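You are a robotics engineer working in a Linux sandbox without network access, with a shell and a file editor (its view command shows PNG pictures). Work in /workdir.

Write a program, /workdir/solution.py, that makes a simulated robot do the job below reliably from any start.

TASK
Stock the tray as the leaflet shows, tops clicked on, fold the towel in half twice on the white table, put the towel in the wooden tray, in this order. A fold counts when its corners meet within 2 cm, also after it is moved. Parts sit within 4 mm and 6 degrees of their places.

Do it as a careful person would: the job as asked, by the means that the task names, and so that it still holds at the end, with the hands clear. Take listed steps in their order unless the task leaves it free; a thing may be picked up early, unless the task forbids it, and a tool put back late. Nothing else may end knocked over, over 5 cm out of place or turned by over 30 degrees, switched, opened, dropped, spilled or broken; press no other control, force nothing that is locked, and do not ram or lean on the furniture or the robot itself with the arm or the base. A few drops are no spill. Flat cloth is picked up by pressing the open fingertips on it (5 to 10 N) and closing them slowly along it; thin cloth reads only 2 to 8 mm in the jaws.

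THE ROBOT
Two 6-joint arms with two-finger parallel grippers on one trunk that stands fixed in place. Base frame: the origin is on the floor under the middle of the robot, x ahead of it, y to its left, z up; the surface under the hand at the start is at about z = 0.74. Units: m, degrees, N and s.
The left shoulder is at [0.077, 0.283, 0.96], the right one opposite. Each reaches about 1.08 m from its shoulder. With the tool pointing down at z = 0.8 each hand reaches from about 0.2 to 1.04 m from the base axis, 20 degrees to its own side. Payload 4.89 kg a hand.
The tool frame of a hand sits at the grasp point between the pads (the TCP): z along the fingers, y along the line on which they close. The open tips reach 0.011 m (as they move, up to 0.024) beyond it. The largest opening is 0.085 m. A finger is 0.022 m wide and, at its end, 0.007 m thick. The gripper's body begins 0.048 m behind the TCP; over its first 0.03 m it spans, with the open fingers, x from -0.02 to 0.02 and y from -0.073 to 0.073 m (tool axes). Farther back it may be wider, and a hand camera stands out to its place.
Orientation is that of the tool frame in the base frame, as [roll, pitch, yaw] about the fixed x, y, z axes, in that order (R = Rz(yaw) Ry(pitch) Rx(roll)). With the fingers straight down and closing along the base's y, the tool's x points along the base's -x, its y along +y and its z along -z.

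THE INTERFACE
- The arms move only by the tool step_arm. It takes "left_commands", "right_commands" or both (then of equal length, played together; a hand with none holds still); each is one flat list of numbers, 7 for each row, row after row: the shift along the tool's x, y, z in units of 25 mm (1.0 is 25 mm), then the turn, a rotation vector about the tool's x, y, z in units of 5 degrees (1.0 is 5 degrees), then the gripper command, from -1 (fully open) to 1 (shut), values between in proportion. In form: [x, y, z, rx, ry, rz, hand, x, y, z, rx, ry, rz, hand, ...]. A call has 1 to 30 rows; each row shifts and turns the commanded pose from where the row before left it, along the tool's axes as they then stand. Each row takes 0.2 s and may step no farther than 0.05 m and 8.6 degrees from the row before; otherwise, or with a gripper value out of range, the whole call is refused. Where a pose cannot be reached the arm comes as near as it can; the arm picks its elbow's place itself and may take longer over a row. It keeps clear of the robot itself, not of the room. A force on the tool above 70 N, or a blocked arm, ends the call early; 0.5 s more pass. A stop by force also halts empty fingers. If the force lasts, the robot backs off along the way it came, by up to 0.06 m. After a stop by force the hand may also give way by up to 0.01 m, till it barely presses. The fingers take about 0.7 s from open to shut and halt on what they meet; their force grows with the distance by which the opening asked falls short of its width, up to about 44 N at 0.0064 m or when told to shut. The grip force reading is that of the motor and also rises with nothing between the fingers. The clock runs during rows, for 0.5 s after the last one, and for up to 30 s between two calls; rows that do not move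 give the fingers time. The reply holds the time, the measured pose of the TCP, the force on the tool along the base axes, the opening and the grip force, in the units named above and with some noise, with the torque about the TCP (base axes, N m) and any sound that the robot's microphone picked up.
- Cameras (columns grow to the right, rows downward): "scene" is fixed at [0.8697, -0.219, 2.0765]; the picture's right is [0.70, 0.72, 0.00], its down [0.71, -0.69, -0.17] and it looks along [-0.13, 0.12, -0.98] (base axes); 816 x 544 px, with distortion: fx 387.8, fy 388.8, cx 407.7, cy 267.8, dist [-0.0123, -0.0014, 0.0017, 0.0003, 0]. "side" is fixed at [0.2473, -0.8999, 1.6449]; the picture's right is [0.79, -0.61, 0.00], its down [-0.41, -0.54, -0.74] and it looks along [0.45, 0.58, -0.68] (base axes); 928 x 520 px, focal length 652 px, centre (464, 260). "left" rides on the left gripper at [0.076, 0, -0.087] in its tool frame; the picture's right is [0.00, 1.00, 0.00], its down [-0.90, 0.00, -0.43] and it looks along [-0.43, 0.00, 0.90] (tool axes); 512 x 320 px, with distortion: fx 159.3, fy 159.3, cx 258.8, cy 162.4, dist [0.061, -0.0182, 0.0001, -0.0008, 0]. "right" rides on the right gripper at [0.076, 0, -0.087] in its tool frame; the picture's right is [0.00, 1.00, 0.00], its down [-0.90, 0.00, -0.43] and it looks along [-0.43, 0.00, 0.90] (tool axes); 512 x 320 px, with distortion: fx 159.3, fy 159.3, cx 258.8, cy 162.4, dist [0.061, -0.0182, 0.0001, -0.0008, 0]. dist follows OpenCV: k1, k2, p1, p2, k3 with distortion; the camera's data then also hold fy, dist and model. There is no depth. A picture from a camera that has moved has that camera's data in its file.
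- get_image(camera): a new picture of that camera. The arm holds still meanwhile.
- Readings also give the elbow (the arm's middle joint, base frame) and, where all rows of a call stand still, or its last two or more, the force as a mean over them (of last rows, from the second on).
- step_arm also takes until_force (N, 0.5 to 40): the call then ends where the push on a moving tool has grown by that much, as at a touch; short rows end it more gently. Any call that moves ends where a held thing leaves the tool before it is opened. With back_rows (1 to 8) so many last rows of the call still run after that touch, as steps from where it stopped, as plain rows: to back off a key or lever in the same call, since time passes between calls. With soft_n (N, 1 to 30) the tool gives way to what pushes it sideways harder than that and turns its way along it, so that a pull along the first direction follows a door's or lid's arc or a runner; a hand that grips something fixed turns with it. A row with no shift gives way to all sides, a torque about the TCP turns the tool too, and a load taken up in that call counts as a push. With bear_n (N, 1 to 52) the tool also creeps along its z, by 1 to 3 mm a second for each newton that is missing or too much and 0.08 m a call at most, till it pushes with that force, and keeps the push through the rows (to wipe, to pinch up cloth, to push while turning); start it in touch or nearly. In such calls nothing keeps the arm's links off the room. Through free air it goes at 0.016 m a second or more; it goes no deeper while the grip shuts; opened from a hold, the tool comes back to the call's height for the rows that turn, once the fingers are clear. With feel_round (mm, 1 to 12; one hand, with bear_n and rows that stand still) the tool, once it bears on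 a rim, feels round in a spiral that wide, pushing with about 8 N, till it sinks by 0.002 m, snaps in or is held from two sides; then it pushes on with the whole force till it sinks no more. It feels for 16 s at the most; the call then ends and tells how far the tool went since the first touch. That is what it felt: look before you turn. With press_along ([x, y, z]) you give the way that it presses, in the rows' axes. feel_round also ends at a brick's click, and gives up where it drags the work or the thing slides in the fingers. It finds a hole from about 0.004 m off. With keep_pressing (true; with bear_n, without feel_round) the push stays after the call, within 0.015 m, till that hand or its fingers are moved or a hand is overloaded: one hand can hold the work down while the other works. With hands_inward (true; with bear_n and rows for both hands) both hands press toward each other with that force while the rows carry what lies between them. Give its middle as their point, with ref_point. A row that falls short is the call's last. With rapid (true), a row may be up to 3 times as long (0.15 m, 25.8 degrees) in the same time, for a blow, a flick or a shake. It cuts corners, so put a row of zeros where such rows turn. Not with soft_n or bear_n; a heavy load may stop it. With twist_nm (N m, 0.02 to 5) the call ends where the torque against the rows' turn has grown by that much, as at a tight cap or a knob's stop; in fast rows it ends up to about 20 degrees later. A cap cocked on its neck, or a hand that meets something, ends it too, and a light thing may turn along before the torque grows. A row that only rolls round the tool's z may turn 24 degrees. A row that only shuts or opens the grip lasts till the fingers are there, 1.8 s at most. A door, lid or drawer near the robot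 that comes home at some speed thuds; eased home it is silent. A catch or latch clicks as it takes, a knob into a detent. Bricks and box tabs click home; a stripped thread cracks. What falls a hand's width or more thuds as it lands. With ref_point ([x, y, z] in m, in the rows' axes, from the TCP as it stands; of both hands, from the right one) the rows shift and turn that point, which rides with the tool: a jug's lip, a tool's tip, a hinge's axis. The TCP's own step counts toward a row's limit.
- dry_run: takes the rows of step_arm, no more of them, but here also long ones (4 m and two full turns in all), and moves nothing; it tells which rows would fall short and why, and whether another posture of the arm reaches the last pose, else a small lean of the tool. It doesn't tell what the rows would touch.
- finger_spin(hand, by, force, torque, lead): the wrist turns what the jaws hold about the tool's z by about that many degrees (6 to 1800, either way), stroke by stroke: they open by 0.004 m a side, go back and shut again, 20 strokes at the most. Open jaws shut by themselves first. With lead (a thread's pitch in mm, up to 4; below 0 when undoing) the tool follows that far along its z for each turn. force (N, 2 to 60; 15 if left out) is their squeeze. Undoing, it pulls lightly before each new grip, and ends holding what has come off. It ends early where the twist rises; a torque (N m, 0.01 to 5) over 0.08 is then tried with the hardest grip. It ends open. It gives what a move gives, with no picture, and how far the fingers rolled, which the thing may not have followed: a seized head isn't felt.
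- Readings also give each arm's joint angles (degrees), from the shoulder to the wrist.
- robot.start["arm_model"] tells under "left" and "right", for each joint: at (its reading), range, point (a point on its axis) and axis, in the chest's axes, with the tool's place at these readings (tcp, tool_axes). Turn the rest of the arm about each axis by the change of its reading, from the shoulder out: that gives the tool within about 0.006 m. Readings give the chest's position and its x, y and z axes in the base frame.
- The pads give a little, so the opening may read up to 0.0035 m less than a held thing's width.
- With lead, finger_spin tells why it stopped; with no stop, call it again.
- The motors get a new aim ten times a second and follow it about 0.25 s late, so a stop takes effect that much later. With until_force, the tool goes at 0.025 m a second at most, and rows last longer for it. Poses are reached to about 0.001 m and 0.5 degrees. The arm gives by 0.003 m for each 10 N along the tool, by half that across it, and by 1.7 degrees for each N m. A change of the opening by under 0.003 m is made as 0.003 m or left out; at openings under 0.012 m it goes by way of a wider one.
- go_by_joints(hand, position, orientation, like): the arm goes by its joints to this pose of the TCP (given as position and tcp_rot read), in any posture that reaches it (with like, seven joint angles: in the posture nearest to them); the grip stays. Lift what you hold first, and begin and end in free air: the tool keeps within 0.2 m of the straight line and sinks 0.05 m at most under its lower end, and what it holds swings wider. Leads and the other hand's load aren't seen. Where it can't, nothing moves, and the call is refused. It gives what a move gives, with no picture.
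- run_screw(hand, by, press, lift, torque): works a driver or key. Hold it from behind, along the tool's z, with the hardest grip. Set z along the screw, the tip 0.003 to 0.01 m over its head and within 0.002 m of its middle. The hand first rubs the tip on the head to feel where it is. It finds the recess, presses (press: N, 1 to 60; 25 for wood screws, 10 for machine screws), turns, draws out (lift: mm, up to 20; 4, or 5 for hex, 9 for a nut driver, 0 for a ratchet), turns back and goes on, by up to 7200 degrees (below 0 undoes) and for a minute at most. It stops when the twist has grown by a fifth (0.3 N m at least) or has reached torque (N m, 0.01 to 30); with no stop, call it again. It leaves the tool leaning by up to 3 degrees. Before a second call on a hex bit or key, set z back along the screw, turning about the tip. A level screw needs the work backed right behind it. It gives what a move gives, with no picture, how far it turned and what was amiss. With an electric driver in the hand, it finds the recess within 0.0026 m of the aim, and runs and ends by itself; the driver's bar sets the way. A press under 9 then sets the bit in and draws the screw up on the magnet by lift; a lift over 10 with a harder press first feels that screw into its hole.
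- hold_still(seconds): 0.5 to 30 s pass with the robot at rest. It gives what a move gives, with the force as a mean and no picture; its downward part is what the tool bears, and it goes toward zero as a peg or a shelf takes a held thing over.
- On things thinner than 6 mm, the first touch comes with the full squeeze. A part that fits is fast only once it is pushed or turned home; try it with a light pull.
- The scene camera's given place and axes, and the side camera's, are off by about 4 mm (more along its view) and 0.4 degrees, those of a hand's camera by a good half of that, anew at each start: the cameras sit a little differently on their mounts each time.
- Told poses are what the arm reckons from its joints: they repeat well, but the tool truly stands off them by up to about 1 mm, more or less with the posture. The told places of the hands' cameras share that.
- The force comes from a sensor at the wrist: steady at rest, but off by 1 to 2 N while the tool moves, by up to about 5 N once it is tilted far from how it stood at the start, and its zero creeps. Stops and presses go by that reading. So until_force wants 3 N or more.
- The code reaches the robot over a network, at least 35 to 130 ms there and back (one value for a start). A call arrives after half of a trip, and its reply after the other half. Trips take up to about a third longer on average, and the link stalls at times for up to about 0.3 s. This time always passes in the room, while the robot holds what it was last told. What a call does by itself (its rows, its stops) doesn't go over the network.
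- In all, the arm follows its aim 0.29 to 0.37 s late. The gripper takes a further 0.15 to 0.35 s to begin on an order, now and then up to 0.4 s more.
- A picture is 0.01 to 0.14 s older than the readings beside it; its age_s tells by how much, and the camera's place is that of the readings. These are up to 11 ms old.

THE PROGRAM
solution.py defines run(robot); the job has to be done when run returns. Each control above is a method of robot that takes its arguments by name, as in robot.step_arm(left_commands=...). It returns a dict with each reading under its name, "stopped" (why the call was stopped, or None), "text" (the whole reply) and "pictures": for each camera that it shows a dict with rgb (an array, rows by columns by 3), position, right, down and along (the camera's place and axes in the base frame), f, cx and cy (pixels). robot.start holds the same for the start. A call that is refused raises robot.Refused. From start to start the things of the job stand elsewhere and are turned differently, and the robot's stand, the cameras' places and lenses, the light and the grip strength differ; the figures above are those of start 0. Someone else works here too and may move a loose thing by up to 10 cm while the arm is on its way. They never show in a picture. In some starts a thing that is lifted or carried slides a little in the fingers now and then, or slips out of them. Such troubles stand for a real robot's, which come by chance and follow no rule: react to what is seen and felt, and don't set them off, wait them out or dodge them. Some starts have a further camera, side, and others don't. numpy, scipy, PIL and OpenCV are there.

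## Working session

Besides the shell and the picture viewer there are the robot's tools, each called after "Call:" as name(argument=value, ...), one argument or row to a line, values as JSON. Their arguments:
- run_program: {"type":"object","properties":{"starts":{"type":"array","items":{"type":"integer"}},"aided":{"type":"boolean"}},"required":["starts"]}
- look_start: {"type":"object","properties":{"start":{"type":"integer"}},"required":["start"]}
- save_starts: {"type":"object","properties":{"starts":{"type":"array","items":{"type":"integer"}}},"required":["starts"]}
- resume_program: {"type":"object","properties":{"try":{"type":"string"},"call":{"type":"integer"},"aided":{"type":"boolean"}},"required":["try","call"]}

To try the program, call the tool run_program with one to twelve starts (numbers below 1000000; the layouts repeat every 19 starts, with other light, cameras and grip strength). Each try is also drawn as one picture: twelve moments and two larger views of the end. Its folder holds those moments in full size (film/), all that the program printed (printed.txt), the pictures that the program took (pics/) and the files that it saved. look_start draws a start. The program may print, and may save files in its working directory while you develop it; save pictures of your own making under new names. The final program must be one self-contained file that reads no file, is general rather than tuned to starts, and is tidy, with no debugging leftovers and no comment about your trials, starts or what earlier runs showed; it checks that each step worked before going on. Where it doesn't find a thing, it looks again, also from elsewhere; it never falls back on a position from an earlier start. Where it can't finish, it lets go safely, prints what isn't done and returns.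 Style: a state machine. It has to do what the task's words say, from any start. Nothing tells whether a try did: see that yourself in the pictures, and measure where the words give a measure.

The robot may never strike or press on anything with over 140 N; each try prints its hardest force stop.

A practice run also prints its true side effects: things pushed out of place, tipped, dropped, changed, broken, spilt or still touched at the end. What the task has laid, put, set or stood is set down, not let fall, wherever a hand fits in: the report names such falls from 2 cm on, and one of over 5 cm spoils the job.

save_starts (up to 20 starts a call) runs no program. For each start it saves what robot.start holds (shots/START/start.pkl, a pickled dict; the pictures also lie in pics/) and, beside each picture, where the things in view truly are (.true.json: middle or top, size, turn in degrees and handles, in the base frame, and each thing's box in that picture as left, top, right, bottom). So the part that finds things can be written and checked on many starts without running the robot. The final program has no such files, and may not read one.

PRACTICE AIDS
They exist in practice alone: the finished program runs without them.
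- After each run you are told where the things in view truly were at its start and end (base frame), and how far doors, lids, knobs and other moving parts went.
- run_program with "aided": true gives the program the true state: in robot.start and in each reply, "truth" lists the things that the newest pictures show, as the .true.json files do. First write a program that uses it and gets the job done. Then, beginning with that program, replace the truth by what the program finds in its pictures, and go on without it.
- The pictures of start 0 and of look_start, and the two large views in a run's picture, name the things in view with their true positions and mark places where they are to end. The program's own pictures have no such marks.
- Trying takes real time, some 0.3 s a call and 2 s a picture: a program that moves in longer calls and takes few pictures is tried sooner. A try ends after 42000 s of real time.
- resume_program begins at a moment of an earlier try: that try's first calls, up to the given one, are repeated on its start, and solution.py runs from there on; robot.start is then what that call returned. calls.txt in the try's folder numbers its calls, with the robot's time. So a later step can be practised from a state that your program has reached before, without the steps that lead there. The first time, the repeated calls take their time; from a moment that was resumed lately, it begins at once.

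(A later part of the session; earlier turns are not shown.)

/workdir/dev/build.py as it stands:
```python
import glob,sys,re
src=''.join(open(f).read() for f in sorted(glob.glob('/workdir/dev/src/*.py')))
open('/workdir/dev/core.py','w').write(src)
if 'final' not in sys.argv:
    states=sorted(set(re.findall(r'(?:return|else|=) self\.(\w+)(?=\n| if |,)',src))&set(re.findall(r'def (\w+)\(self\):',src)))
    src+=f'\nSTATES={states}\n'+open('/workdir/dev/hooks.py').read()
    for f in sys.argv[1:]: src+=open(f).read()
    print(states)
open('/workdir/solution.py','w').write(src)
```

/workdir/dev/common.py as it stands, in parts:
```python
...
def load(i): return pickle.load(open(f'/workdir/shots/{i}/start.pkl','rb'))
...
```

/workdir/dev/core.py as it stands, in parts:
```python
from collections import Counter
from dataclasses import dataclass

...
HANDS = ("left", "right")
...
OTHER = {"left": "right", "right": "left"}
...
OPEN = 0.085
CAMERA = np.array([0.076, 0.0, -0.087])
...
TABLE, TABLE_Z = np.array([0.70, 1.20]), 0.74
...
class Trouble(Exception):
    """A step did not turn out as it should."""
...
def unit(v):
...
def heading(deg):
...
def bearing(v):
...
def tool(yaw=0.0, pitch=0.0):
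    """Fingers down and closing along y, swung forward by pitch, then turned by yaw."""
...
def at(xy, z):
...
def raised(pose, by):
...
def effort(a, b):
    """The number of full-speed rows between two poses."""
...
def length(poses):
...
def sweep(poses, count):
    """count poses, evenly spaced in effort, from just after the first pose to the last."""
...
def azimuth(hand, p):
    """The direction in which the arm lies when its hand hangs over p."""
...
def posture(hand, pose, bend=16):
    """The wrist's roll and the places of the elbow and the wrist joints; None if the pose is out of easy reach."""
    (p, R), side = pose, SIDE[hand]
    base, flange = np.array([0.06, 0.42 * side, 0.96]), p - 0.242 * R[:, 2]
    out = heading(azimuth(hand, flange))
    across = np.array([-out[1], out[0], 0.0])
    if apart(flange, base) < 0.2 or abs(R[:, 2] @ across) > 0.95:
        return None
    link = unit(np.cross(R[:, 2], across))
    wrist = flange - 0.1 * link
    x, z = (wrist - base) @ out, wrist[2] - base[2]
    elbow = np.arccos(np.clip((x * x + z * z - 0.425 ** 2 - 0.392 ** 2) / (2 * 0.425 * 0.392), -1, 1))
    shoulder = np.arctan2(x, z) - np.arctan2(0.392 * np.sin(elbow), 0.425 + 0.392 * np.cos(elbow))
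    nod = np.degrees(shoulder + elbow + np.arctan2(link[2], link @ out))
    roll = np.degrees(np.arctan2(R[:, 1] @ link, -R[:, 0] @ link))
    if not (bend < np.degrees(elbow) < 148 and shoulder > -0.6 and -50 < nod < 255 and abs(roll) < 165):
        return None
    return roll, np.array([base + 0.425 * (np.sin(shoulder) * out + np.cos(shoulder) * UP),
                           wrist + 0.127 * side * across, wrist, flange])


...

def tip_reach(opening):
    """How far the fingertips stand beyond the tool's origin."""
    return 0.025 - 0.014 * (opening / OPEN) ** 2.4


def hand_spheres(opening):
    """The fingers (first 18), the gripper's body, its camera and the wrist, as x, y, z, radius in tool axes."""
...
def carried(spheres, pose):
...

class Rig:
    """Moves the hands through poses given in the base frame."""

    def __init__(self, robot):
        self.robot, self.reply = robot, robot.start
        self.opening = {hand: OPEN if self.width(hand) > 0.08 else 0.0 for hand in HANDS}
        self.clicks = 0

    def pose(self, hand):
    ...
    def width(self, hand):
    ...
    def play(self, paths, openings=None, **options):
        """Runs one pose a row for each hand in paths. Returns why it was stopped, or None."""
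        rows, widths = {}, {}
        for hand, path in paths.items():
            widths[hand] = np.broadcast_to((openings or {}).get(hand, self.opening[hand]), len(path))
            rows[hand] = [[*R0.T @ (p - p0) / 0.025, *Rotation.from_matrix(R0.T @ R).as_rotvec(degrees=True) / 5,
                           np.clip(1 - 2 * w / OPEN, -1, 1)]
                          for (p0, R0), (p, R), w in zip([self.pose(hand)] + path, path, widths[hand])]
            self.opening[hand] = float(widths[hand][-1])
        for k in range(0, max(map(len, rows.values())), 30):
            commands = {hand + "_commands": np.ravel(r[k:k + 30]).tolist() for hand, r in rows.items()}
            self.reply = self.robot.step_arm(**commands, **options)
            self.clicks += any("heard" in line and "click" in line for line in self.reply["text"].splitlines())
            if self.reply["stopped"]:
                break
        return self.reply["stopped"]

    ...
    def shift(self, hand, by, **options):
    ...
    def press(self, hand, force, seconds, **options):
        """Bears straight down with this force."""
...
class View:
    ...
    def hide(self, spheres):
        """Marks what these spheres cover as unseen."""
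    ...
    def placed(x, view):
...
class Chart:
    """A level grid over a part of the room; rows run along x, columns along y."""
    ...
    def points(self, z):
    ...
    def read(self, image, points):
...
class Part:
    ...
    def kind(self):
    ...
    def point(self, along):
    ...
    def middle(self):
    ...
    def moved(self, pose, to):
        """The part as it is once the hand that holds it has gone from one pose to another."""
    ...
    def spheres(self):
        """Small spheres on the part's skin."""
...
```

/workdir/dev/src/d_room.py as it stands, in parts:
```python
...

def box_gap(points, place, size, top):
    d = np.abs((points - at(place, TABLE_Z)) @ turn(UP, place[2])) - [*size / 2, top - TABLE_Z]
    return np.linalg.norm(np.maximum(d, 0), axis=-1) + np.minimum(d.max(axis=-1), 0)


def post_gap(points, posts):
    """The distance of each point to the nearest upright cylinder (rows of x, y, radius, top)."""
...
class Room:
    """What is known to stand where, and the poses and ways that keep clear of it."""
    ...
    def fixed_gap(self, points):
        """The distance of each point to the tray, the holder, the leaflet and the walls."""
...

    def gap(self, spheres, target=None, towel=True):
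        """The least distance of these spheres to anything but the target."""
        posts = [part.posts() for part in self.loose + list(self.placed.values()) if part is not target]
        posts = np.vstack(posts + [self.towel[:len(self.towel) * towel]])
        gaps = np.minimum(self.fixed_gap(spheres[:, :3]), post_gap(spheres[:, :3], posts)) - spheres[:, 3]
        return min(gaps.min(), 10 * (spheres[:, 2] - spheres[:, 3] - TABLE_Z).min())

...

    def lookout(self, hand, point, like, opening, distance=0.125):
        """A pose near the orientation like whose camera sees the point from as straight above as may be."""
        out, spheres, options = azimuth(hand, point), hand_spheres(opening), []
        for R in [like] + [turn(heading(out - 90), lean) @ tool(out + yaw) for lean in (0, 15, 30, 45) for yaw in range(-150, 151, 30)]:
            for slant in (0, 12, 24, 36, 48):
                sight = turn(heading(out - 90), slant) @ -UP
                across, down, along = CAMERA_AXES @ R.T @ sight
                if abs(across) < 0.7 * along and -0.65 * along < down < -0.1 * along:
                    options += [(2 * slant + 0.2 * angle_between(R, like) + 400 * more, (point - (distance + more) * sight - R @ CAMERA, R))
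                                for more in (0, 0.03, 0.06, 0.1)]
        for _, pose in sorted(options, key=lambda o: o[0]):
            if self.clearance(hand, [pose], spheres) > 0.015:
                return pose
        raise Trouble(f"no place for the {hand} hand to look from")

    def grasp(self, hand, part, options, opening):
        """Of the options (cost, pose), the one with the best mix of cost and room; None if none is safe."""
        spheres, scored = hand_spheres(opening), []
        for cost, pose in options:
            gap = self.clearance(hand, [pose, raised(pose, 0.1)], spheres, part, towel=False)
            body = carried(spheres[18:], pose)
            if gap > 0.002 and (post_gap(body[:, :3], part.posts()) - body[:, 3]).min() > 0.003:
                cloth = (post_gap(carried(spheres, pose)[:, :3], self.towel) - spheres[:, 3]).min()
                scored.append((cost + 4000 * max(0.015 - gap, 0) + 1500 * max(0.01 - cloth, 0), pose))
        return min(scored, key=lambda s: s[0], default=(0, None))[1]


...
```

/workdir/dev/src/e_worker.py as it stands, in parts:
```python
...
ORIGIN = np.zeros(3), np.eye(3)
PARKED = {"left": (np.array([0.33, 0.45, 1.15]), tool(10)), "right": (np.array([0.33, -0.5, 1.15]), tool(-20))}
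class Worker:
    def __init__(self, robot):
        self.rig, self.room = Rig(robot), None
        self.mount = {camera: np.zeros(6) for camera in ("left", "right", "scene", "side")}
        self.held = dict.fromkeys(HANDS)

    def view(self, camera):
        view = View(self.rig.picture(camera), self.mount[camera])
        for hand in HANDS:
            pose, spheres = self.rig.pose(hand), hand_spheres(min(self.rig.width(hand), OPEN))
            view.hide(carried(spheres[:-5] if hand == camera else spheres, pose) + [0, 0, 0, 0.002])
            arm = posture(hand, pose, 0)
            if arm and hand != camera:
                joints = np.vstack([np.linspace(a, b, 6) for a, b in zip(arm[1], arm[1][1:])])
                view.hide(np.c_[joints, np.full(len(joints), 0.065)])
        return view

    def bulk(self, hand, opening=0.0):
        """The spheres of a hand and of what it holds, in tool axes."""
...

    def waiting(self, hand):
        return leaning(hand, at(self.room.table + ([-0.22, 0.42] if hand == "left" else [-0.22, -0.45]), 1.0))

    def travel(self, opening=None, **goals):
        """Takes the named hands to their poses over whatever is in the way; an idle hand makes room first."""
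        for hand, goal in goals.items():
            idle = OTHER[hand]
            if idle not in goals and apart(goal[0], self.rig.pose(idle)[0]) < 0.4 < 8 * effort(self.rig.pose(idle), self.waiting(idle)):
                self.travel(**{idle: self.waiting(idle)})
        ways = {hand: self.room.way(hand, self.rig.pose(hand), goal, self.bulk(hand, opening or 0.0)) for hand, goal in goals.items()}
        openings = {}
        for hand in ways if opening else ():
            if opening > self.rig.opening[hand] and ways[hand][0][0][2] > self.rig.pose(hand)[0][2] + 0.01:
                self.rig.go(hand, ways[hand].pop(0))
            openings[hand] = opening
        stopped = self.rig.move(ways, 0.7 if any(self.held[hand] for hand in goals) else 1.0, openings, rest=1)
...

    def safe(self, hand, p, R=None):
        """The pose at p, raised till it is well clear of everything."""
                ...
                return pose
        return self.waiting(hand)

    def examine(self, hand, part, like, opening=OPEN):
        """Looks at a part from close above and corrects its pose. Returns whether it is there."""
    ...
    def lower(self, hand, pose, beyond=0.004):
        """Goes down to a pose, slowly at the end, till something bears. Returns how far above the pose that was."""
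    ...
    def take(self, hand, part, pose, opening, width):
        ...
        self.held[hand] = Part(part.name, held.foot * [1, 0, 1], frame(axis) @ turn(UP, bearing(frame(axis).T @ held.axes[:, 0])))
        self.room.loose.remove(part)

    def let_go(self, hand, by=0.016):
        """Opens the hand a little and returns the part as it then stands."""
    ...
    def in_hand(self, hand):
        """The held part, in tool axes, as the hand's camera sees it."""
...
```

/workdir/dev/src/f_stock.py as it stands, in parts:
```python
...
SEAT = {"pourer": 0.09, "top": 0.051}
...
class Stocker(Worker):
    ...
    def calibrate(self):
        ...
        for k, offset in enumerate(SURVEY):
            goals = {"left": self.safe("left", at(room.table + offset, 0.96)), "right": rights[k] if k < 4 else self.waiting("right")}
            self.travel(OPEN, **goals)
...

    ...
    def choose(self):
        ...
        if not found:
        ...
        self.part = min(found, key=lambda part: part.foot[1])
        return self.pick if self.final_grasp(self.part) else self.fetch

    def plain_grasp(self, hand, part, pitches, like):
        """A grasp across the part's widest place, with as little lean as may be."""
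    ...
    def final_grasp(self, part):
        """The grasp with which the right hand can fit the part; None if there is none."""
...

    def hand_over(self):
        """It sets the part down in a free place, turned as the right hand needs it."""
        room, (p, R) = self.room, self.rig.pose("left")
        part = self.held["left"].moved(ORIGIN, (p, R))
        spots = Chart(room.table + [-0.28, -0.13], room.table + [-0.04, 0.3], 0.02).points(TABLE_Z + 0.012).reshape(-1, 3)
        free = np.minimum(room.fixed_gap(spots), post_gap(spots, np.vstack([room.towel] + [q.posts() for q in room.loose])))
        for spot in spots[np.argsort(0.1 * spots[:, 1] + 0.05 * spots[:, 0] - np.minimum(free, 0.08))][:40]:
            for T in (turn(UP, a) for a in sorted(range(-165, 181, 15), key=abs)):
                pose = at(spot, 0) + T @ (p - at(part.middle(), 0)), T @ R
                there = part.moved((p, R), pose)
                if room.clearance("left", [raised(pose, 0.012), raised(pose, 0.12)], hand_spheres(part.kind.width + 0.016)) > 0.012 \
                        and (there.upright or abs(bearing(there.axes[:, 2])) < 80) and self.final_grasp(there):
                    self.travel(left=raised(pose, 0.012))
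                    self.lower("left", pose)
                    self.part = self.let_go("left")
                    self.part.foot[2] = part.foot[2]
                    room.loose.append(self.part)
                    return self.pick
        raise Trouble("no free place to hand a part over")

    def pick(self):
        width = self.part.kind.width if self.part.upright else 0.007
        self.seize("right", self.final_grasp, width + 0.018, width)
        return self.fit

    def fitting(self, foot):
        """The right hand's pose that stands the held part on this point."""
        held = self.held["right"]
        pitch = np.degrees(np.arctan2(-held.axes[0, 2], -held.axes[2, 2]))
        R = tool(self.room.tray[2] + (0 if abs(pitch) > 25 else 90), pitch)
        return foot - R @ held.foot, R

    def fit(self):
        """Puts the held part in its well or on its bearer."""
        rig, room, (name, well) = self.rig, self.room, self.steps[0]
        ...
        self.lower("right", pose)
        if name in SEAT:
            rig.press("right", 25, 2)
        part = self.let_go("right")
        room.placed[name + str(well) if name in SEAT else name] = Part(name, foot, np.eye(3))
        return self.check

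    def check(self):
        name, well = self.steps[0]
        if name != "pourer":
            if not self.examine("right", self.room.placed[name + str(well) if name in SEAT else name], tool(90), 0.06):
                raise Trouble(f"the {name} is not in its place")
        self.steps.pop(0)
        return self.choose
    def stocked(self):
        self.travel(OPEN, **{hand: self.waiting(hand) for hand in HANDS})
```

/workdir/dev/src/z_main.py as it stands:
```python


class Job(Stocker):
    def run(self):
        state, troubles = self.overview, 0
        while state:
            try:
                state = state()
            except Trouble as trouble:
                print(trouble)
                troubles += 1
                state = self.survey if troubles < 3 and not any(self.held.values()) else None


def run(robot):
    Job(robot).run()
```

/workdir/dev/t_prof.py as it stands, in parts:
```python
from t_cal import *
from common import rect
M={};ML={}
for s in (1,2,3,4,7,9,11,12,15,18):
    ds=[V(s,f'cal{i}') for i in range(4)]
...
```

```bash
cd /workdir && ls runs | tail -30 && ls runs/006_start2 && cut -c1-220 runs/006_start2/log.txt | tail -90
```

```text
002_start0
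003_start13
003_start3
003_start5
004_start0
004_start10
004_start13
004_start3
004_start5
004_start6
005_start1
005_start11
005_start12
005_start15
005_start18
005_start2
005_start3
005_start4
005_start7
005_start9
006_start0
006_start11
006_start2
006_start5
calls.txt
film
film.png
log.txt
pics
printed.txt
solution.py
state_107.pkl
state_21.pkl
state_45.pkl
state_60.pkl
state_84.pkl
views
[172|93|c51]     view 20 left
[179|93|c52]     step_arm 18  R [616.0, -520.6, 999.6] F[-0.2, 0.2, -0.1] w60.7 
[181|97|c53]     step_arm 6  L [965.5, 150.0, 959.3] F[-0.7, 0.1, 0.6] w84.9 
[182|99|c54]     view 21 left
[185|99|c55]     step_arm 5  L [815.7, 130.8, 960.4] F[0.4, 0.3, 0.0] w84.9 
[186|101|c56]     view 22 left
[189|101|c57]     step_arm 5  L [635.7, 128.8, 959.8] F[-0.4, -0.2, 0.4] w84.9 
[190|104|c58]     view 23 left
[193|104|c59]     step_arm 7  L [666.1, -149.8, 958.3] F[-0.1, -0.8, 0.5] w84.9 
[194|106|c60]     view 24 left
[199|106|c60]   inventory [('vinegar', [920.6, 374.1], 0.74), ('pepper', [857.5, 110.7], 0.84), ('top', [758.1, 391.2], 0.5), ('top', [908.2, 178.8], 0.45), ('salt', [589.0, 198.5], 0.47), ('pourer', [521.3, 148.3], 0.61
[199|106|c60] STATE choose [('vinegar', 1)]
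[199|106|c60] STATE fetch [('vinegar', 1)]
[213|106|c61]     step_arm 15  L [929.4, 298.4, 845.3] F[0.0, -0.4, 0.4] w60.0 
[214|114|c62]     view 25 left
[214|114|c62]   examine left vinegar True [921.3, 373.0, 740.0] dir 0 score 0.60 err [1.3, -1.0, 0.0] tilt 0
[219|114|c63]     step_arm 12  L [921.2, 372.5, 882.1] F[-0.5, -0.8, -0.2] w56.8 
[224|118|c64]     step_arm 17 {'until_force': 6} L [921.5, 373.0, 807.2] F[-0.1, -0.4, 0.6] w56.8 
[229|122|c65]     step_arm 1  L [921.6, 373.0, 807.3] F[-0.2, -0.2, 0.7] w42.1 
[229|124|c65] STATE hand_over [('vinegar', 1)]
[246|124|c66]     step_arm 25  L [555.6, -140.7, 816.8] F[-0.5, -0.4, -1.1] w42.1 
[250|130|c67]     step_arm 2 {'until_force': 5} L [555.8, -139.5, 811.9] F[-0.5, -0.5, -0.6] w42.1 
[254|131|c68]     step_arm 6 {'until_force': 4} L [555.4, -139.9, 807.1] F[0.1, -0.5, 1.1] w42.1 
[254|133|c68]   lower -0.2
[259|133|c69]     step_arm 2  L [555.4, -139.9, 807.1] F[0.3, -0.2, 1.4] w58.0 
[259|135|c69] STATE pick [('vinegar', 1)]
[265|135|c70]     step_arm 16  L [613.9, 350.1, 1001.5] F[-0.4, -1.0, 0.2] w58.0 
[272|139|c71]     step_arm 17  R [574.6, -66.4, 845.8] F[0.2, 0.3, 0.2] w60.7 
[273|143|c72]     view 26 right
[273|143|c72]   examine right vinegar True [554.3, -139.5, 740.0] dir 0 score 0.65 err [0.3, 0.5, 0.0] tilt 0
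[275|143|c73]     step_arm 4  R [554.4, -140.4, 882.0] F[0.0, 0.6, -0.1] w58.0 
[282|145|c74]     step_arm 17 {'until_force': 6} R [554.4, -140.1, 806.5] F[0.0, 0.6, -0.2] w58.0 
[287|149|c75]     step_arm 1  R [554.4, -140.2, 806.6] F[-0.4, 0.5, -0.1] w42.1 
[287|151|c75] STATE fit [('vinegar', 1)]
[297|151|c76]     step_arm 14  R [771.9, -332.7, 848.4] F[0.0, 0.2, -1.4] w42.1 
[298|155|c77]     view 27 right
[298|155|c77]   in_hand vinegar d [7.6, -0.0, -4.6] tilt 1.0 score 0.62 held err [0.9, -0.1, -0.2] tilt 0 seen err [0.8, -6.7, 4.3] tilt 0
[302|155|c78]     step_arm 3  R [772.0, -332.5, 836.3] F[-0.1, 0.4, -1.5] w42.1 
[306|156|c79]     step_arm 5 {'until_force': 5} R [772.4, -332.5, 817.1] F[-0.2, 0.6, -1.0] w42.1 
[312|158|c80]     step_arm 6 {'until_force': 4} R [772.4, -333.1, 812.5] F[-0.1, 0.4, 0.5] w42.1 
[312|160|c80]   lower -0.1
[316|160|c81]     step_arm 2  R [772.4, -333.1, 812.6] F[-0.1, 0.1, 0.3] w58.0 
[316|162|c81] STATE check [('vinegar', 1)]
[318|162|c82]     step_arm 1  R [771.9, -333.1, 851.7] F[-0.3, 0.5, -0.6] w58.0 
[320|163|c83]     step_arm 3  R [771.8, -255.9, 851.5] F[-0.2, 0.2, -0.2] w61.2 
[321|164|c84]     view 28 right
[321|164|c84]   examine right vinegar True [771.4, -332.6, 746.0] dir 0 score 0.53 err [0.4, -0.6, 0.0] tilt 0
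[321|164|c84] STATE choose [('pourer', 0)]
[321|164|c84] STATE fetch [('pourer', 0)]
[329|164|c85]     step_arm 18  L [493.7, 215.2, 789.2] F[-0.4, 0.1, 1.0] w61.2 
[330|169|c86]     view 29 left
[330|169|c86]   examine left pourer True [520.1, 148.8, 752.1] dir -148 score 0.58 err [-0.9, 1.0, 0.3] tilt 94
[336|169|c87]     step_arm 10  L [506.8, 140.2, 802.6] F[-0.4, 0.4, 0.2] w40.0 
[341|172|c88]     step_arm 9 {'until_force': 6} L [506.4, 140.1, 766.7] F[0.1, -0.2, 0.7] w40.0 
[344|174|c89]     step_arm 1  L [506.4, 140.2, 766.6] F[-0.1, -0.6, 0.9] w22.8 
[344|176|c89] STATE hand_over [('pourer', 0)]
[356|176|c90]     step_arm 18  R [617.0, -520.4, 1000.2] F[0.4, 0.8, -0.2] w61.2 
[366|180|c91]     step_arm 15  L [553.8, -140.1, 777.3] F[-0.4, -0.1, 0.8] w22.8 
[368|184|c92]     step_arm 2 {'until_force': 5} L [555.5, -140.7, 771.0] F[-0.9, 0.0, 0.2] w22.8 
[373|185|c93]     step_arm 6 {'until_force': 4} L [555.5, -140.7, 766.7] F[-0.5, -0.2, 1.2] w22.8 
[373|187|c93]   lower 0.1
[377|187|c94]     step_arm 2  L [555.5, -140.7, 766.7] F[-0.5, -0.1, 0.8] w38.9 
[377|188|c94] STATE pick [('pourer', 0)]
[384|188|c95]     step_arm 18  L [614.8, 350.8, 999.9] F[-0.7, -0.8, 0.5] w38.9 
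[390|193|c96]     step_arm 14  R [628.4, -154.1, 788.6] F[0.0, 0.2, 0.0] w61.2 
[390|196|c97]     view 30 right
[390|196|c97]   examine right pourer True [552.0, -123.6, 752.1] dir -71 score 0.57 err [1.3, 0.8, 0.3] tilt 94
[396|196|c98]     step_arm 10  R [567.2, -169.0, 803.5] F[-0.5, -0.2, -0.8] w25.3 
[399|199|c99]     step_arm 9 {'until_force': 6} R [567.1, -168.2, 766.0] F[-0.7, -0.8, -0.7] w25.3 
[403|202|c100]     step_arm 1  R [567.1, -168.3, 766.0] F[-0.5, -0.4, -0.5] w7.6 
[403|203|c100] STATE fit [('pourer', 0)]
[417|203|c101]     step_arm 25  R [754.0, -266.0, 913.2] F[1.8, 1.6, -1.3] w7.6 
[417|209|c102]     view 31 right
[417|209|c102]   in_hand pourer d [-2.9, -0.0, 4.0] tilt 2.3 score 0.61 held err [1.1, -0.2, 0.1] tilt 0 seen err [7.1, -0.3, -0.4] tilt 0
[422|209|c103]     step_arm 3  R [754.5, -266.2, 899.3] F[2.2, 1.5, -1.1] w7.1 
[427|211|c104]     step_arm 3 {'until_force': 5} R [754.9, -266.1, 886.1] F[2.3, 1.5, -1.1] w7.1 
[433|212|c105]     step_arm 6 {'until_force': 4} R [754.8, -265.9, 884.4] F[3.2, 1.1, 0.5] w7.1 
[433|214|c105]   lower 2.3
[441|214|c106]     step_arm 10 {'bear_n': 25} R [755.1, -265.8, 881.3] F[2.0, 2.1, 24.2] w7.6 
[447|216|c107]     step_arm 2  R [755.4, -266.2, 880.9] F[2.3, 1.6, -1.2] w23.9 ['heard: snap']
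[447|218|c107] STATE check [('pourer', 0)]
[447|218|c107] STATE choose [('pourer', 1)]
[447|218|c107] STATE pick [('pourer', 1)]
[449|218|c108]     step_arm 1  R [755.8, -265.8, 907.4] F[2.3, 1.2, -1.4] w23.9 
[456|220|c109]     step_arm 19  R [689.4, 325.5, 921.4] F[8.1, -46.4, -4.3] w60.0 ['right hand out of reach, approached as far as the arm can: row 15 (row 15: the arm would meet the other arm; short by 0.024 m and 5.0 de
[456|223|c109] TROUBLE in examine a hand did not get where it should (None)
[456|223|c109] TROUBLE in pick a hand did not get where it should (None)
[456|223|c109] STATE survey [('pourer', 1)]
[458|223|c110]     step_arm 21  R [688.6, 325.8, 927.1] F[10.6, -45.9, -16.0] w60.0 ['right hand out of reach, approached as far as the arm can: row 1 (row 1: the arm would meet the other arm; short by 0.037 m and 0.0 de
[458|224|c110] TROUBLE in survey a hand did not get where it should (None)
```

View /workdir/start0/pics/000_side.png

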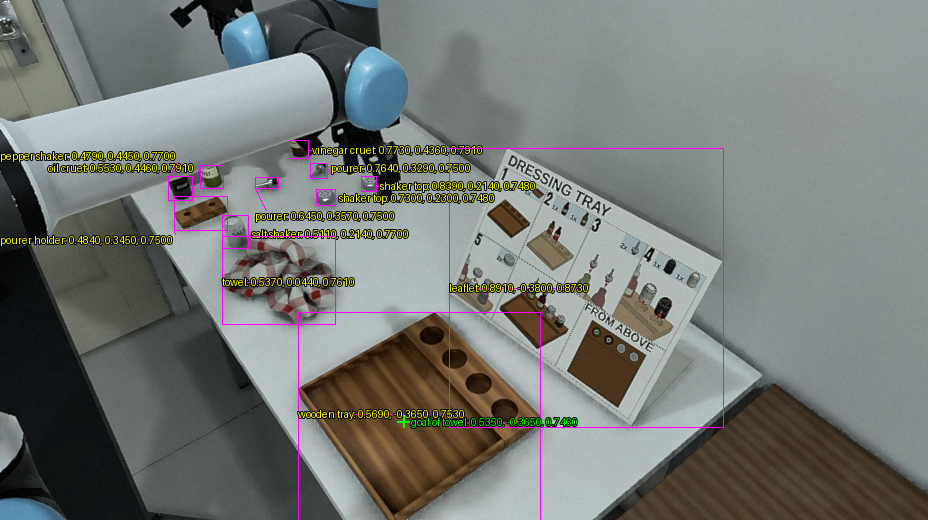

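```bash
cd /workdir && cat > dev/moves.py <<'EOF'
import sys,glob,pickle,numpy as np
for run in sys.argv[1:]:
    last={}
    for f in sorted(glob.glob(run+'/views/*.pkl')):
        v=pickle.load(open(f,'rb'))
        for t in v['truth'] or []:
            if 'centre' not in t: continue
            c=np.array(t['centre']); L=last.setdefault(t['name'],[])
            if not any(np.linalg.norm(c-q)<0.004 for q in L):
                if len(L)>=(2 if t['name'] in('pourer','shaker top') else 1): print(run[-8:],f[-7:-4],t['name'],c,'tilt',t.get('tilt'),'L',v['poses']['left'][0],'R',v['poses']['right'][0])
                L.append(c)
EOF
python dev/moves.py runs/006_start0; grep -E "STATE|view|TROUBLE" runs/006_start0/log.txt | cut -c1-90 | tr '\n' ';' | cut -c1-3500
```

```text
6_start0 015 oil cruet [ 0.453 -0.14   0.791] tilt 0 L [0.5126 0.3511 0.9992] R [ 0.4742 -0.0663  0.8464]
6_start0 016 oil cruet [ 0.671 -0.267  0.834] tilt 0 L [0.5124 0.3508 0.9993] R [ 0.6705 -0.2667  0.8495]
6_start0 017 oil cruet [ 0.671 -0.267  0.797] tilt 0 L [0.5122 0.3513 0.9994] R [ 0.6708 -0.1894  0.8525]
6_start0 019 vinegar cruet [ 0.453 -0.14   0.791] tilt 0 L [0.5164 0.3511 0.9981] R [ 0.4729 -0.0658  0.8458]
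6_start0 020 vinegar cruet [ 0.67  -0.333  0.834] tilt 0 L [0.5164 0.3511 0.9981] R [ 0.6701 -0.3333  0.8494]
6_start0 021 vinegar cruet [ 0.67  -0.332  0.797] tilt 0 L [0.516  0.3516 0.998 ] R [ 0.6708 -0.2554  0.8518]
6_start0 022 shaker top [0.678 0.225 0.748] tilt 0 L [0.5139 0.3501 1.0002] R [0.7462 0.2635 0.7719]
[0|0|c0] STATE overview [('oil', 0)];[4|2|c2]     view 1 scene;[7|2|c2] STATE calibrate [('oil', 0)];[10|2|c3]     view 2 scene;[16|8|c5]     view 3 left;[17|8|c6]     view 4 right;[20|10|c8]     view 5 left;[21|10|c9]     view 6 right;[26|13|c11]     view 7 left;[27|13|c12]     view 8 right;[34|18|c14]     view 9 left;[34|18|c15]     view 10 right;[42|22|c17]     view 11 left;[46|24|c19]     view 12 left;[51|26|c21]     view 13 left;[61|26|c21] STATE choose [('oil', 0)];[61|26|c21] STATE fetch [('oil', 0)];[78|37|c23]     view 14 left;[94|45|c26] STATE hand_over [('oil', 0)];[123|56|c31] STATE pick [('oil', 0)];[137|64|c34]     view 15 right;[150|72|c37] STATE fit [('oil', 0)];[159|74|c39]     view 16 right;[175|81|c43] STATE check [('oil', 0)];[179|83|c46]     view 17 right;[179|83|c46] STATE choose [('vinegar', 1)];[179|83|c46] STATE fetch [('vinegar', 1)];[188|87|c48]     view 18 left;[203|95|c51] STATE hand_over [('vinegar', 1)];[238|110|c56] STATE pick [('vinegar', 1)];[253|118|c59]     view 19 right;[268|126|c62] STATE fit [('vinegar', 1)];[281|129|c64]     view 20 right;[303|136|c68] STATE check [('vinegar', 1)];[308|138|c71]     view 21 right;[308|138|c71] STATE choose [('pourer', 0)];[308|138|c71] STATE pick [('pourer', 0)];[322|146|c74]     view 22 right;[323|146|c74] TROUBLE in pick no clear way for the right hand;[323|146|c74] STATE survey [('pourer', 0)];[323|146|c74] TROUBLE in survey no clear way for the right hand;[323|146|c74] STATE survey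 [('pourer', 0)];[323|146|c74] TROUBLE in survey no clear way for the right hand;
```

```bash
cd /workdir && python - <<'EOF'
import pickle,glob
for f in sorted(glob.glob('runs/006_start0/views/*.pkl')):
    v=pickle.load(open(f,'rb'))
    print(f[-7:-4],v['camera'],[t['centre'] for t in v['truth'] if t['name']=='shaker top'])
EOF
ls runs/006_start0/film; grep -A3 "c72\|c73" runs/006_start0/log.txt | cut -c1-200 | head; cat runs/006_start0/printed.txt; head -c 1500 runs/006_start0/calls.txt
```

```text
001 scene [[0.839, 0.214, 0.748], [0.73, 0.23, 0.748]]
002 scene [[0.839, 0.214, 0.748], [0.73, 0.23, 0.748]]
003 left [[0.839, 0.214, 0.748], [0.73, 0.23, 0.748]]
004 right [[0.839, 0.214, 0.748], [0.73, 0.23, 0.748]]
005 left [[0.839, 0.214, 0.748], [0.73, 0.23, 0.748]]
006 right [[0.839, 0.214, 0.748], [0.73, 0.23, 0.748]]
007 left [[0.839, 0.214, 0.748], [0.73, 0.23, 0.748]]
008 right [[0.839, 0.214, 0.748], [0.73, 0.23, 0.748]]
009 left [[0.839, 0.214, 0.748], [0.73, 0.23, 0.748]]
010 right [[0.839, 0.214, 0.748], [0.73, 0.23, 0.748]]
011 left [[0.839, 0.214, 0.748], [0.73, 0.23, 0.748]]
012 left [[0.839, 0.214, 0.748], [0.73, 0.23, 0.748]]
013 left [[0.839, 0.214, 0.748], [0.73, 0.23, 0.748]]
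014 left [[0.839, 0.214, 0.748], [0.73, 0.23, 0.748]]
015 right [[0.839, 0.214, 0.748], [0.73, 0.23, 0.748]]
016 right [[0.839, 0.214, 0.748], [0.73, 0.23, 0.748]]
017 right [[0.839, 0.214, 0.748], [0.73, 0.23, 0.748]]
018 left [[0.839, 0.214, 0.748], [0.73, 0.23, 0.748]]
019 right [[0.839, 0.214, 0.748], [0.73, 0.23, 0.748]]
020 right [[0.839, 0.214, 0.748], [0.73, 0.23, 0.748]]
021 right [[0.839, 0.214, 0.748], [0.73, 0.23, 0.748]]
022 right [[0.839, 0.214, 0.748], [0.678, 0.225, 0.748]]
00_0s.png
01_4s.png
02_18s.png
03_37s.png
04_52s.png
05_66s.png
06_78s.png
07_89s.png
08_105s.png
09_124s.png
10_138s.png
11_146s.png
[310|138|c72]     step_arm 2  L [513.8, 350.1, 1000.2] F[0.3, 0.4, 0.2] w57.7 
[322|139|c73]     step_arm 28  R [746.2, 263.5, 771.9] F[-0.7, 0.5, 2.0] w60.9 
[322|146|c74]     view 22 right
[323|146|c74]   examine right pourer True [787.9, 337.8, 752.1] dir -159 score 0.55 err [-0.3, -0.5, 0.3] tilt 94
[323|146|c74] TROUBLE in pick no clear way for the right hand
no clear way for the right hand
no clear way for the right hand
no clear way for the right hand
1 2.5 s step_arm
2 2.6 s get_image
3 4.1 s get_image
4 7.6 s step_arm
5 7.7 s get_image
6 7.8 s get_image
7 9.7 s step_arm
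8 9.7 s get_image
9 9.8 s get_image
10 12.9 s step_arm
11 13.0 s get_image
12 13.1 s get_image
13 18.0 s step_arm
14 18.1 s get_image
15 18.2 s get_image
16 22.3 s step_arm
17 22.4 s get_image
18 24.1 s step_arm
19 24.1 s get_image
20 26.4 s step_arm
21 26.5 s get_image
22 37.0 s step_arm
23 37.1 s get_image
24 38.9 s step_arm
25 42.9 s step_arm
26 44.9 s step_arm
27 46.0 s step_arm
28 51.6 s step_arm
29 52.7 s step_arm
30 54.5 s step_arm
31 56.4 s step_arm
32 60.3 s step_arm
33 64.4 s step_arm
34 64.5 s get_image
35 66.0 s step_arm
36 70.1 s step_arm
37 71.5 s step_arm
38 74.4 s step_arm
39 74.5 s get_image
40 75.8 s step_arm
41 77.5 s step_arm
42 79.3 s step_arm
43 81.2 s step_arm
44 82.1 s step_arm
45 83.4 s step_arm
46 83.5 s get_image
47 86.7 s step_arm
48 86.8 s get_image
49 88.8 s step_arm
50 92.9 s step_arm
51 94.9 s step_arm
52 99.5 s step_arm
53 105.4 s step_arm
54 106.5 s step_arm
55 108.4 s step_arm
56 110.0 s step_arm
57 113.9 s step_arm
58 118.0 s step_arm
59 118.1 s get_image
60 119.6 s step_arm
61 123.7 s step_arm
62 125.7 s step_arm
63 129.2 s step_arm
64 129.3 s get_image
65 130.6 s step_arm
66 132.3 s step_arm
67 134.0 s step_arm
68 135.9 s step_arm
69 136.8 s step_arm
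70 138.0 s step_arm
71 138.1 s get_image
72 139.4 s step_arm
73 145.7 s step_arm
74 145.8 s get_image
```

View /workdir/runs/006_start0/film.png

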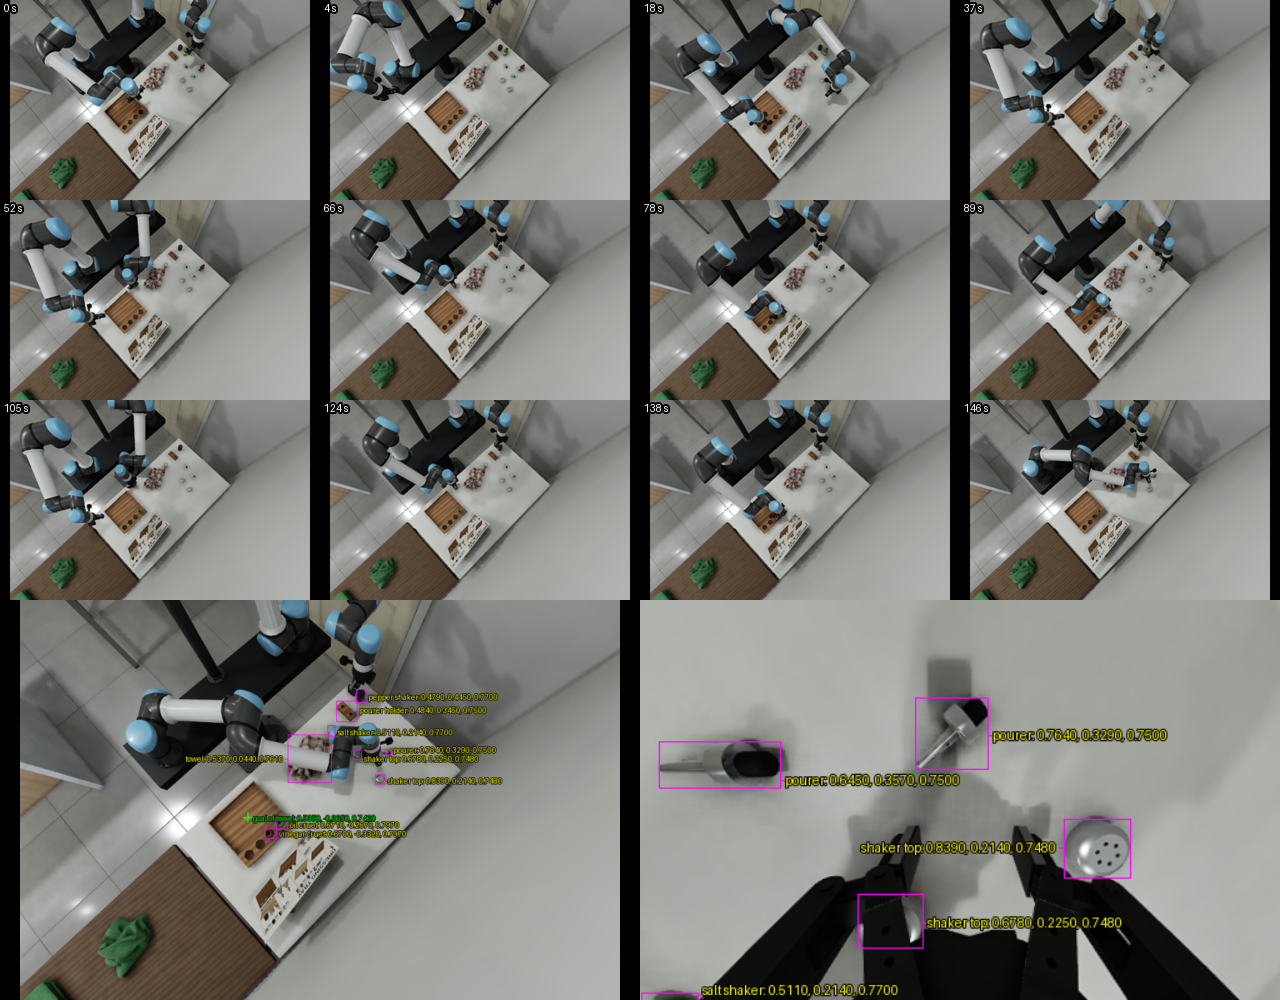

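```bash
cd /workdir && python - <<'EOF'
import re
def sub(f,a,b):
    s=open(f).read(); assert s.count(a)==1,(f,a,s.count(a)); open(f,'w').write(s.replace(a,b))
A='dev/src/a_geometry.py'; D='dev/src/d_room.py'; E='dev/src/e_worker.py'; F='dev/src/f_stock.py'
sub(A,"abs(roll) < 165)","abs(roll) < 173 - bend / 2)")
sub(A,'''def tip_reach(opening):''','''def within(hand, pose):
    """The pose, drawn in or pushed out just enough to be reached."""
    out = heading(azimuth(hand, pose[0]))
    shifted = [(pose[0] + d * out, pose[1]) for d in sorted(np.arange(-20, 11) / 100, key=abs)]
    return next((pose for pose in shifted if posture(hand, pose, 14)), pose)


def tip_reach(opening):''')
sub(A,'''class Rig:''','''def arm_spheres(hand, pose):
    """The forearm and the wrist; none if the pose is out of reach."""
    arm = posture(hand, pose, 0)
    joints = np.vstack([np.linspace(*arm[1][:2], 6), arm[1][2:]]) if arm else np.zeros((0, 3))
    return np.c_[joints, np.full(len(joints), 0.062)]


def whole_arm(hand, pose):
    return np.vstack([arm_spheres(hand, pose), carried(hand_spheres(OPEN)[18:], pose)])


def between(a, b):
    """The least gap between two sets of spheres."""
    return (np.linalg.norm(a[:, None, :3] - b[:, :3], axis=-1) - a[:, 3:] - b[:, 3]).min(initial=1.0)


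class Rig:''')
sub(A,'''self.clicks += any("heard" in line and "click" in line for line in self.reply["text"].splitlines())''',
      '''self.clicks += bool(re.search("heard.*(click|snap)", self.reply["text"]))''')
sub(A,"from collections import Counter\n","import re\nfrom collections import Counter\n")
s=open(D).read()
a=s.index('    def gap(self'); b=s.index('    def lookout')
s=s[:a]+'''    def gap(self, spheres, target=None, towel=True, wary=0.0):
        """The least distance of these spheres to anything but the target. wary: how far loose parts may have strayed."""
        posts = [part.posts() + [0, 0, wary * (part in self.loose), 0] for part in self.loose + list(self.placed.values()) if part is not target]
        posts = np.vstack(posts + [self.towel[:len(self.towel) * towel]])
        gaps = np.minimum(self.fixed_gap(spheres[:, :3]), post_gap(spheres[:, :3], posts)) - spheres[:, 3]
        return min(gaps.min(), 10 * (spheres[:, 2] - spheres[:, 3] - TABLE_Z).min())

    def clearance(self, hand, poses, spheres, bend=16, **options):
        """The least gap of the arm and these spheres of its hand over the poses; below 0 if one is out of reach."""
        postures = [posture(hand, pose, bend) for pose in poses]
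        if None in postures or np.abs(np.diff([roll for roll, _ in postures])).max(initial=0) > 90:
            return -1.0
        swept = np.vstack([np.vstack([arm_spheres(hand, pose), carried(spheres, pose)]) for pose in poses])
        return min(self.gap(swept, **options), between(swept, whole_arm(OTHER[hand], PARKED[OTHER[hand]])) - 0.05)

    def way(self, hand, start, goal, spheres):
        """Poses that lead from start to goal as low as is safe."""
        half, tried = sweep([start, goal], 2)[0], []
        for z in min(start[0][2], goal[0][2]) + np.arange(0, 0.36, 0.02):
            a, b = (within(hand, (at(p, max(p[2], z)), R)) for p, R in (start, goal))
            for R in (half[1], turn(UP, 180) @ half[1]):
                way = [a, within(hand, ((a[0] + b[0]) / 2, R)), b]
                gap = self.clearance(hand, sweep(way, int(2 * length(way)) + 2), spheres, 6, wary=STRAY)
                if gap > 0.012:
                    return way + [goal]
                tried.append((gap, way + [goal]))
                if gap > -1:
                    break
        gap, way = max(tried, key=lambda t: t[0])
        if gap < -0.02:
            raise Trouble(f"no clear way for the {hand} hand")
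        return way

'''+s[b:]
s=s.replace("for more in (0, 0.03, 0.06, 0.1)]","for more in (0, 0.02, 0.04, 0.06, 0.08, 0.1, 0.14)]")
s=s.replace("self.clearance(hand, [pose], spheres) > 0.015","self.clearance(hand, [pose], spheres, 22, wary=STRAY) > 0.014")
s=s.replace("spheres, part, towel=False)","spheres, target=part, towel=False)")
s=s.replace('''def box_gap(''','''PARKED = {"left": (np.array([0.36, 0.44, 1.15]), tool(10)), "right": (np.array([0.36, -0.5, 1.15]), tool(-20))}
STRAY = 0.1


def box_gap(''')
open(D,'w').write(s)
s=open(E).read()
s=re.sub(r'PARKED = .*\n','',s)
a=s.index('    def waiting'); b=s.index('        openings = {}')
s=s[:a]+'''    def travel(self, opening=None, **goals):
        """Takes the named hands to their poses over whatever is in the way; an idle hand makes room first."""
        ways = {hand: self.room.way(hand, self.rig.pose(hand), goal, self.bulk(hand, opening or 0.0)) for hand, goal in goals.items()}
        for hand, way in ways.items():
            idle, there = OTHER[hand], whole_arm(OTHER[hand], self.rig.pose(OTHER[hand]))
            if idle not in goals and goals[hand] is not PARKED[hand] and effort(self.rig.pose(idle), PARKED[idle]) > 0.5 \\
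                    and min(between(whole_arm(hand, pose), there) for pose in sweep(way, 12)) < 0.1:
                self.travel(**{idle: PARKED[idle]})
'''+s[b:]
s=s.replace("return self.waiting(hand)","return PARKED[hand]")
s=s.replace('''            arm = posture(hand, pose, 0)
            if arm and hand != camera:
                joints = np.vstack([np.linspace(a, b, 6) for a, b in zip(arm[1], arm[1][1:])])
                view.hide(np.c_[joints, np.full(len(joints), 0.065)])
''','''            if hand != camera:
                view.hide(arm_spheres(hand, pose) + [0, 0, 0, 0.008])
''')
open(E,'w').write(s)
s=open(F).read()
s=s.replace('self.waiting("right")','PARKED["right"]').replace("{hand: self.waiting(hand) for hand in HANDS}","PARKED")
a=s.index('    def hand_over'); b=s.index('    def pick(')
s=s[:a]+'''    def hand_over(self):
        self.part = self.set_down("left")
        return self.pick

    def set_down(self, hand):
        """Sets the held part down in a free place, turned as the right hand needs it, and returns it."""
        room, (p, R) = self.room, self.taken[hand]
        part = self.held[hand].moved(ORIGIN, (p, R))
        spots = Chart(room.table + [-0.28, -0.13], room.table + [-0.04, 0.3], 0.02).points(TABLE_Z + 0.012).reshape(-1, 3)
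        free = np.minimum(room.fixed_gap(spots), post_gap(spots, np.vstack([room.towel] + [q.posts() for q in room.loose])))
        for spot in spots[np.argsort(0.1 * spots[:, 1] + 0.05 * spots[:, 0] - np.minimum(free, 0.08))][:40]:
            for T in (turn(UP, a) for a in sorted(range(-165, 181, 15), key=abs)):
                pose = at(spot, 0) + T @ (p - at(part.middle(), 0)), T @ R
                there = part.moved((p, R), pose)
                if room.clearance(hand, [raised(pose, 0.012), raised(pose, 0.12)], hand_spheres(part.kind.width + 0.016)) > 0.012 \\
                        and (there.upright or abs(bearing(there.axes[:, 2])) < 80) and self.final_grasp(there):
                    self.travel(**{hand: raised(pose, 0.02)})
                    self.in_hand(hand)
                    self.lower(hand, pose)
                    there = self.let_go(hand)
                    there.foot[2] = part.foot[2]
                    room.loose.append(there)
                    return there
        raise Trouble("no free place to set a part down")

    def recover(self):
        """Frees the hands before the table is looked over again."""
        for hand in HANDS:
            if self.held[hand] and self.rig.width(hand) > 0.003:
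                self.set_down(hand)
            self.held[hand] = None
        return self.survey

'''+s[b:]
s=s.replace('''        if name in SEAT:
            rig.press("right", 25, 2)
''','''        if name in SEAT:
            clicks = rig.clicks
            for force in (20, 35, 50):
                rig.press("right", force, 2.4)
                rig.shift("right", 0 * UP)
                if rig.clicks > clicks:
                    break
''')
s=s.replace('''        if name != "pourer":
            if not self.examine("right", self.room.placed[name + str(well) if name in SEAT else name], tool(90), 0.06):
                raise Trouble(f"the {name} is not in its place")
''','''        if name != "pourer":
            self.examine("right", self.room.placed[name + str(well) if name in SEAT else name], tool(90), 0.06)
''')
open(F,'w').write(s)
sub(E,"self.held = dict.fromkeys(HANDS)","self.held, self.taken = dict.fromkeys(HANDS), {}")
sub(E,"        self.room.loose.remove(part)\n","        self.taken[hand] = self.rig.pose(hand)\n        self.room.loose.remove(part)\n        self.in_hand(hand)\n")
sub('dev/src/z_main.py',"state = self.survey if troubles < 3 and not any(self.held.values()) else None","state = self.recover if troubles < 5 else None")
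EOF
python dev/build.py && cat > dev/t_way.py <<'EOF'
import sys,pickle,glob,time; sys.path.insert(0,'/workdir/dev')
from core import *
rng=np.random.default_rng(0)
for f in sorted(glob.glob('/workdir/runs/006_*/state_2[0-9].pkl')):
    d=pickle.load(open(f,'rb')); room=Room(None,None,None,None); room.__dict__.update(d['room']); room.loose=[Part(**p) for p in room.loose]
    class J(Stocker):
        def __init__(s): s.room=room
    j=J()
    for hand in HANDS:
        P=[PARKED[hand]]
        t=time.time()
        for p in room.loose:
            g=j.final_grasp(p) if hand=='right' else j.plain_grasp('left',p,(0,12,-12,25,-25,38,50),tool(azimuth('left',p.foot)))
            if g is None:
                if hand=='left': print('nograsp',p.name,p.foot)
                continue
            try:
                l=room.lookout(hand,p.point(p.kind.widest),g[1],0.06); P+= [l,g]
                cam=l[0]+l[1]@CAMERA; v=p.point(p.kind.widest)-cam
                print(hand,p.name,'dist %.3f slant %.0f'%(np.linalg.norm(v),np.degrees(np.arccos(-unit(v)[2]))),end='; ')
            except Trouble as e: print(e,p.name)
        t1=time.time()-t; bad=0;n=0; t=time.time()
        for _ in range(25):
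            a,b=rng.choice(len(P),2,replace=False); n+=1
            try: room.way(hand,P[a],P[b],hand_spheres(0.06))
            except Trouble: bad+=1; print('bad',P[a][0],P[b][0])
        print('\n',f[-24:],hand,len(P),'bad',bad,'t',round(t1,1),round((time.time()-t)/n,2))
EOF
python dev/t_way.py
```

```text
['calibrate', 'check', 'choose', 'fetch', 'fit', 'hand_over', 'overview', 'pick', 'recover', 'stocked', 'survey']
left oil dist 0.165 slant 0; left vinegar dist 0.165 slant 0; left pepper dist 0.185 slant 0; left top dist 0.145 slant 0; left top dist 0.125 slant 0; left salt dist 0.125 slant 0; left pourer dist 0.145 slant 0; left pourer dist 0.145 slant 0; 
 /006_start0/state_21.pkl left 17 bad 0 t 1.1 0.03
right salt dist 0.125 slant 0; right pourer dist 0.165 slant 12; bad [0.7423435  0.25845021 0.81160533] [0.74450403 0.32224312 0.76693876]

 /006_start0/state_21.pkl right 5 bad 1 t 0.1 0.06
left oil dist 0.165 slant 0; left vinegar dist 0.165 slant 0; left pepper dist 0.145 slant 0; left top dist 0.165 slant 0; left top dist 0.145 slant 0; left salt dist 0.165 slant 0; left pourer dist 0.185 slant 0; left pourer dist 0.145 slant 0; 
 006_start11/state_23.pkl left 17 bad 0 t 1.0 0.04
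right oil dist 0.165 slant 0; right salt dist 0.125 slant 0; 
 006_start11/state_23.pkl right 5 bad 0 t 0.1 0.03
left oil dist 0.165 slant 0; left vinegar dist 0.165 slant 0; left pepper dist 0.145 slant 0; left top dist 0.145 slant 0; left top dist 0.165 slant 0; left salt dist 0.145 slant 0; left pourer dist 0.185 slant 0; left pourer dist 0.145 slant 0; 
 /006_start2/state_21.pkl left 17 bad 0 t 1.1 0.02
right salt dist 0.125 slant 0; right pourer dist 0.145 slant 0; bad [0.66170028 0.29071255 0.76693876] [0.7784418  0.26738367 0.82093725]

 /006_start2/state_21.pkl right 5 bad 1 t 0.1 0.04
```

```bash
cd /workdir && python - <<'EOF'
def sub(f,a,b):
    s=open(f).read(); assert s.count(a)==1,(f,a,s.count(a)); open(f,'w').write(s.replace(a,b))
sub('dev/src/f_stock.py',"return self.pick if self.final_grasp(self.part) else self.fetch","return self.pick if self.part.foot[1] < self.room.table[1] + 0.2 and self.final_grasp(self.part) else self.fetch")
EOF
python dev/build.py
```

```text
['calibrate', 'check', 'choose', 'fetch', 'fit', 'hand_over', 'overview', 'pick', 'recover', 'stocked', 'survey']
```

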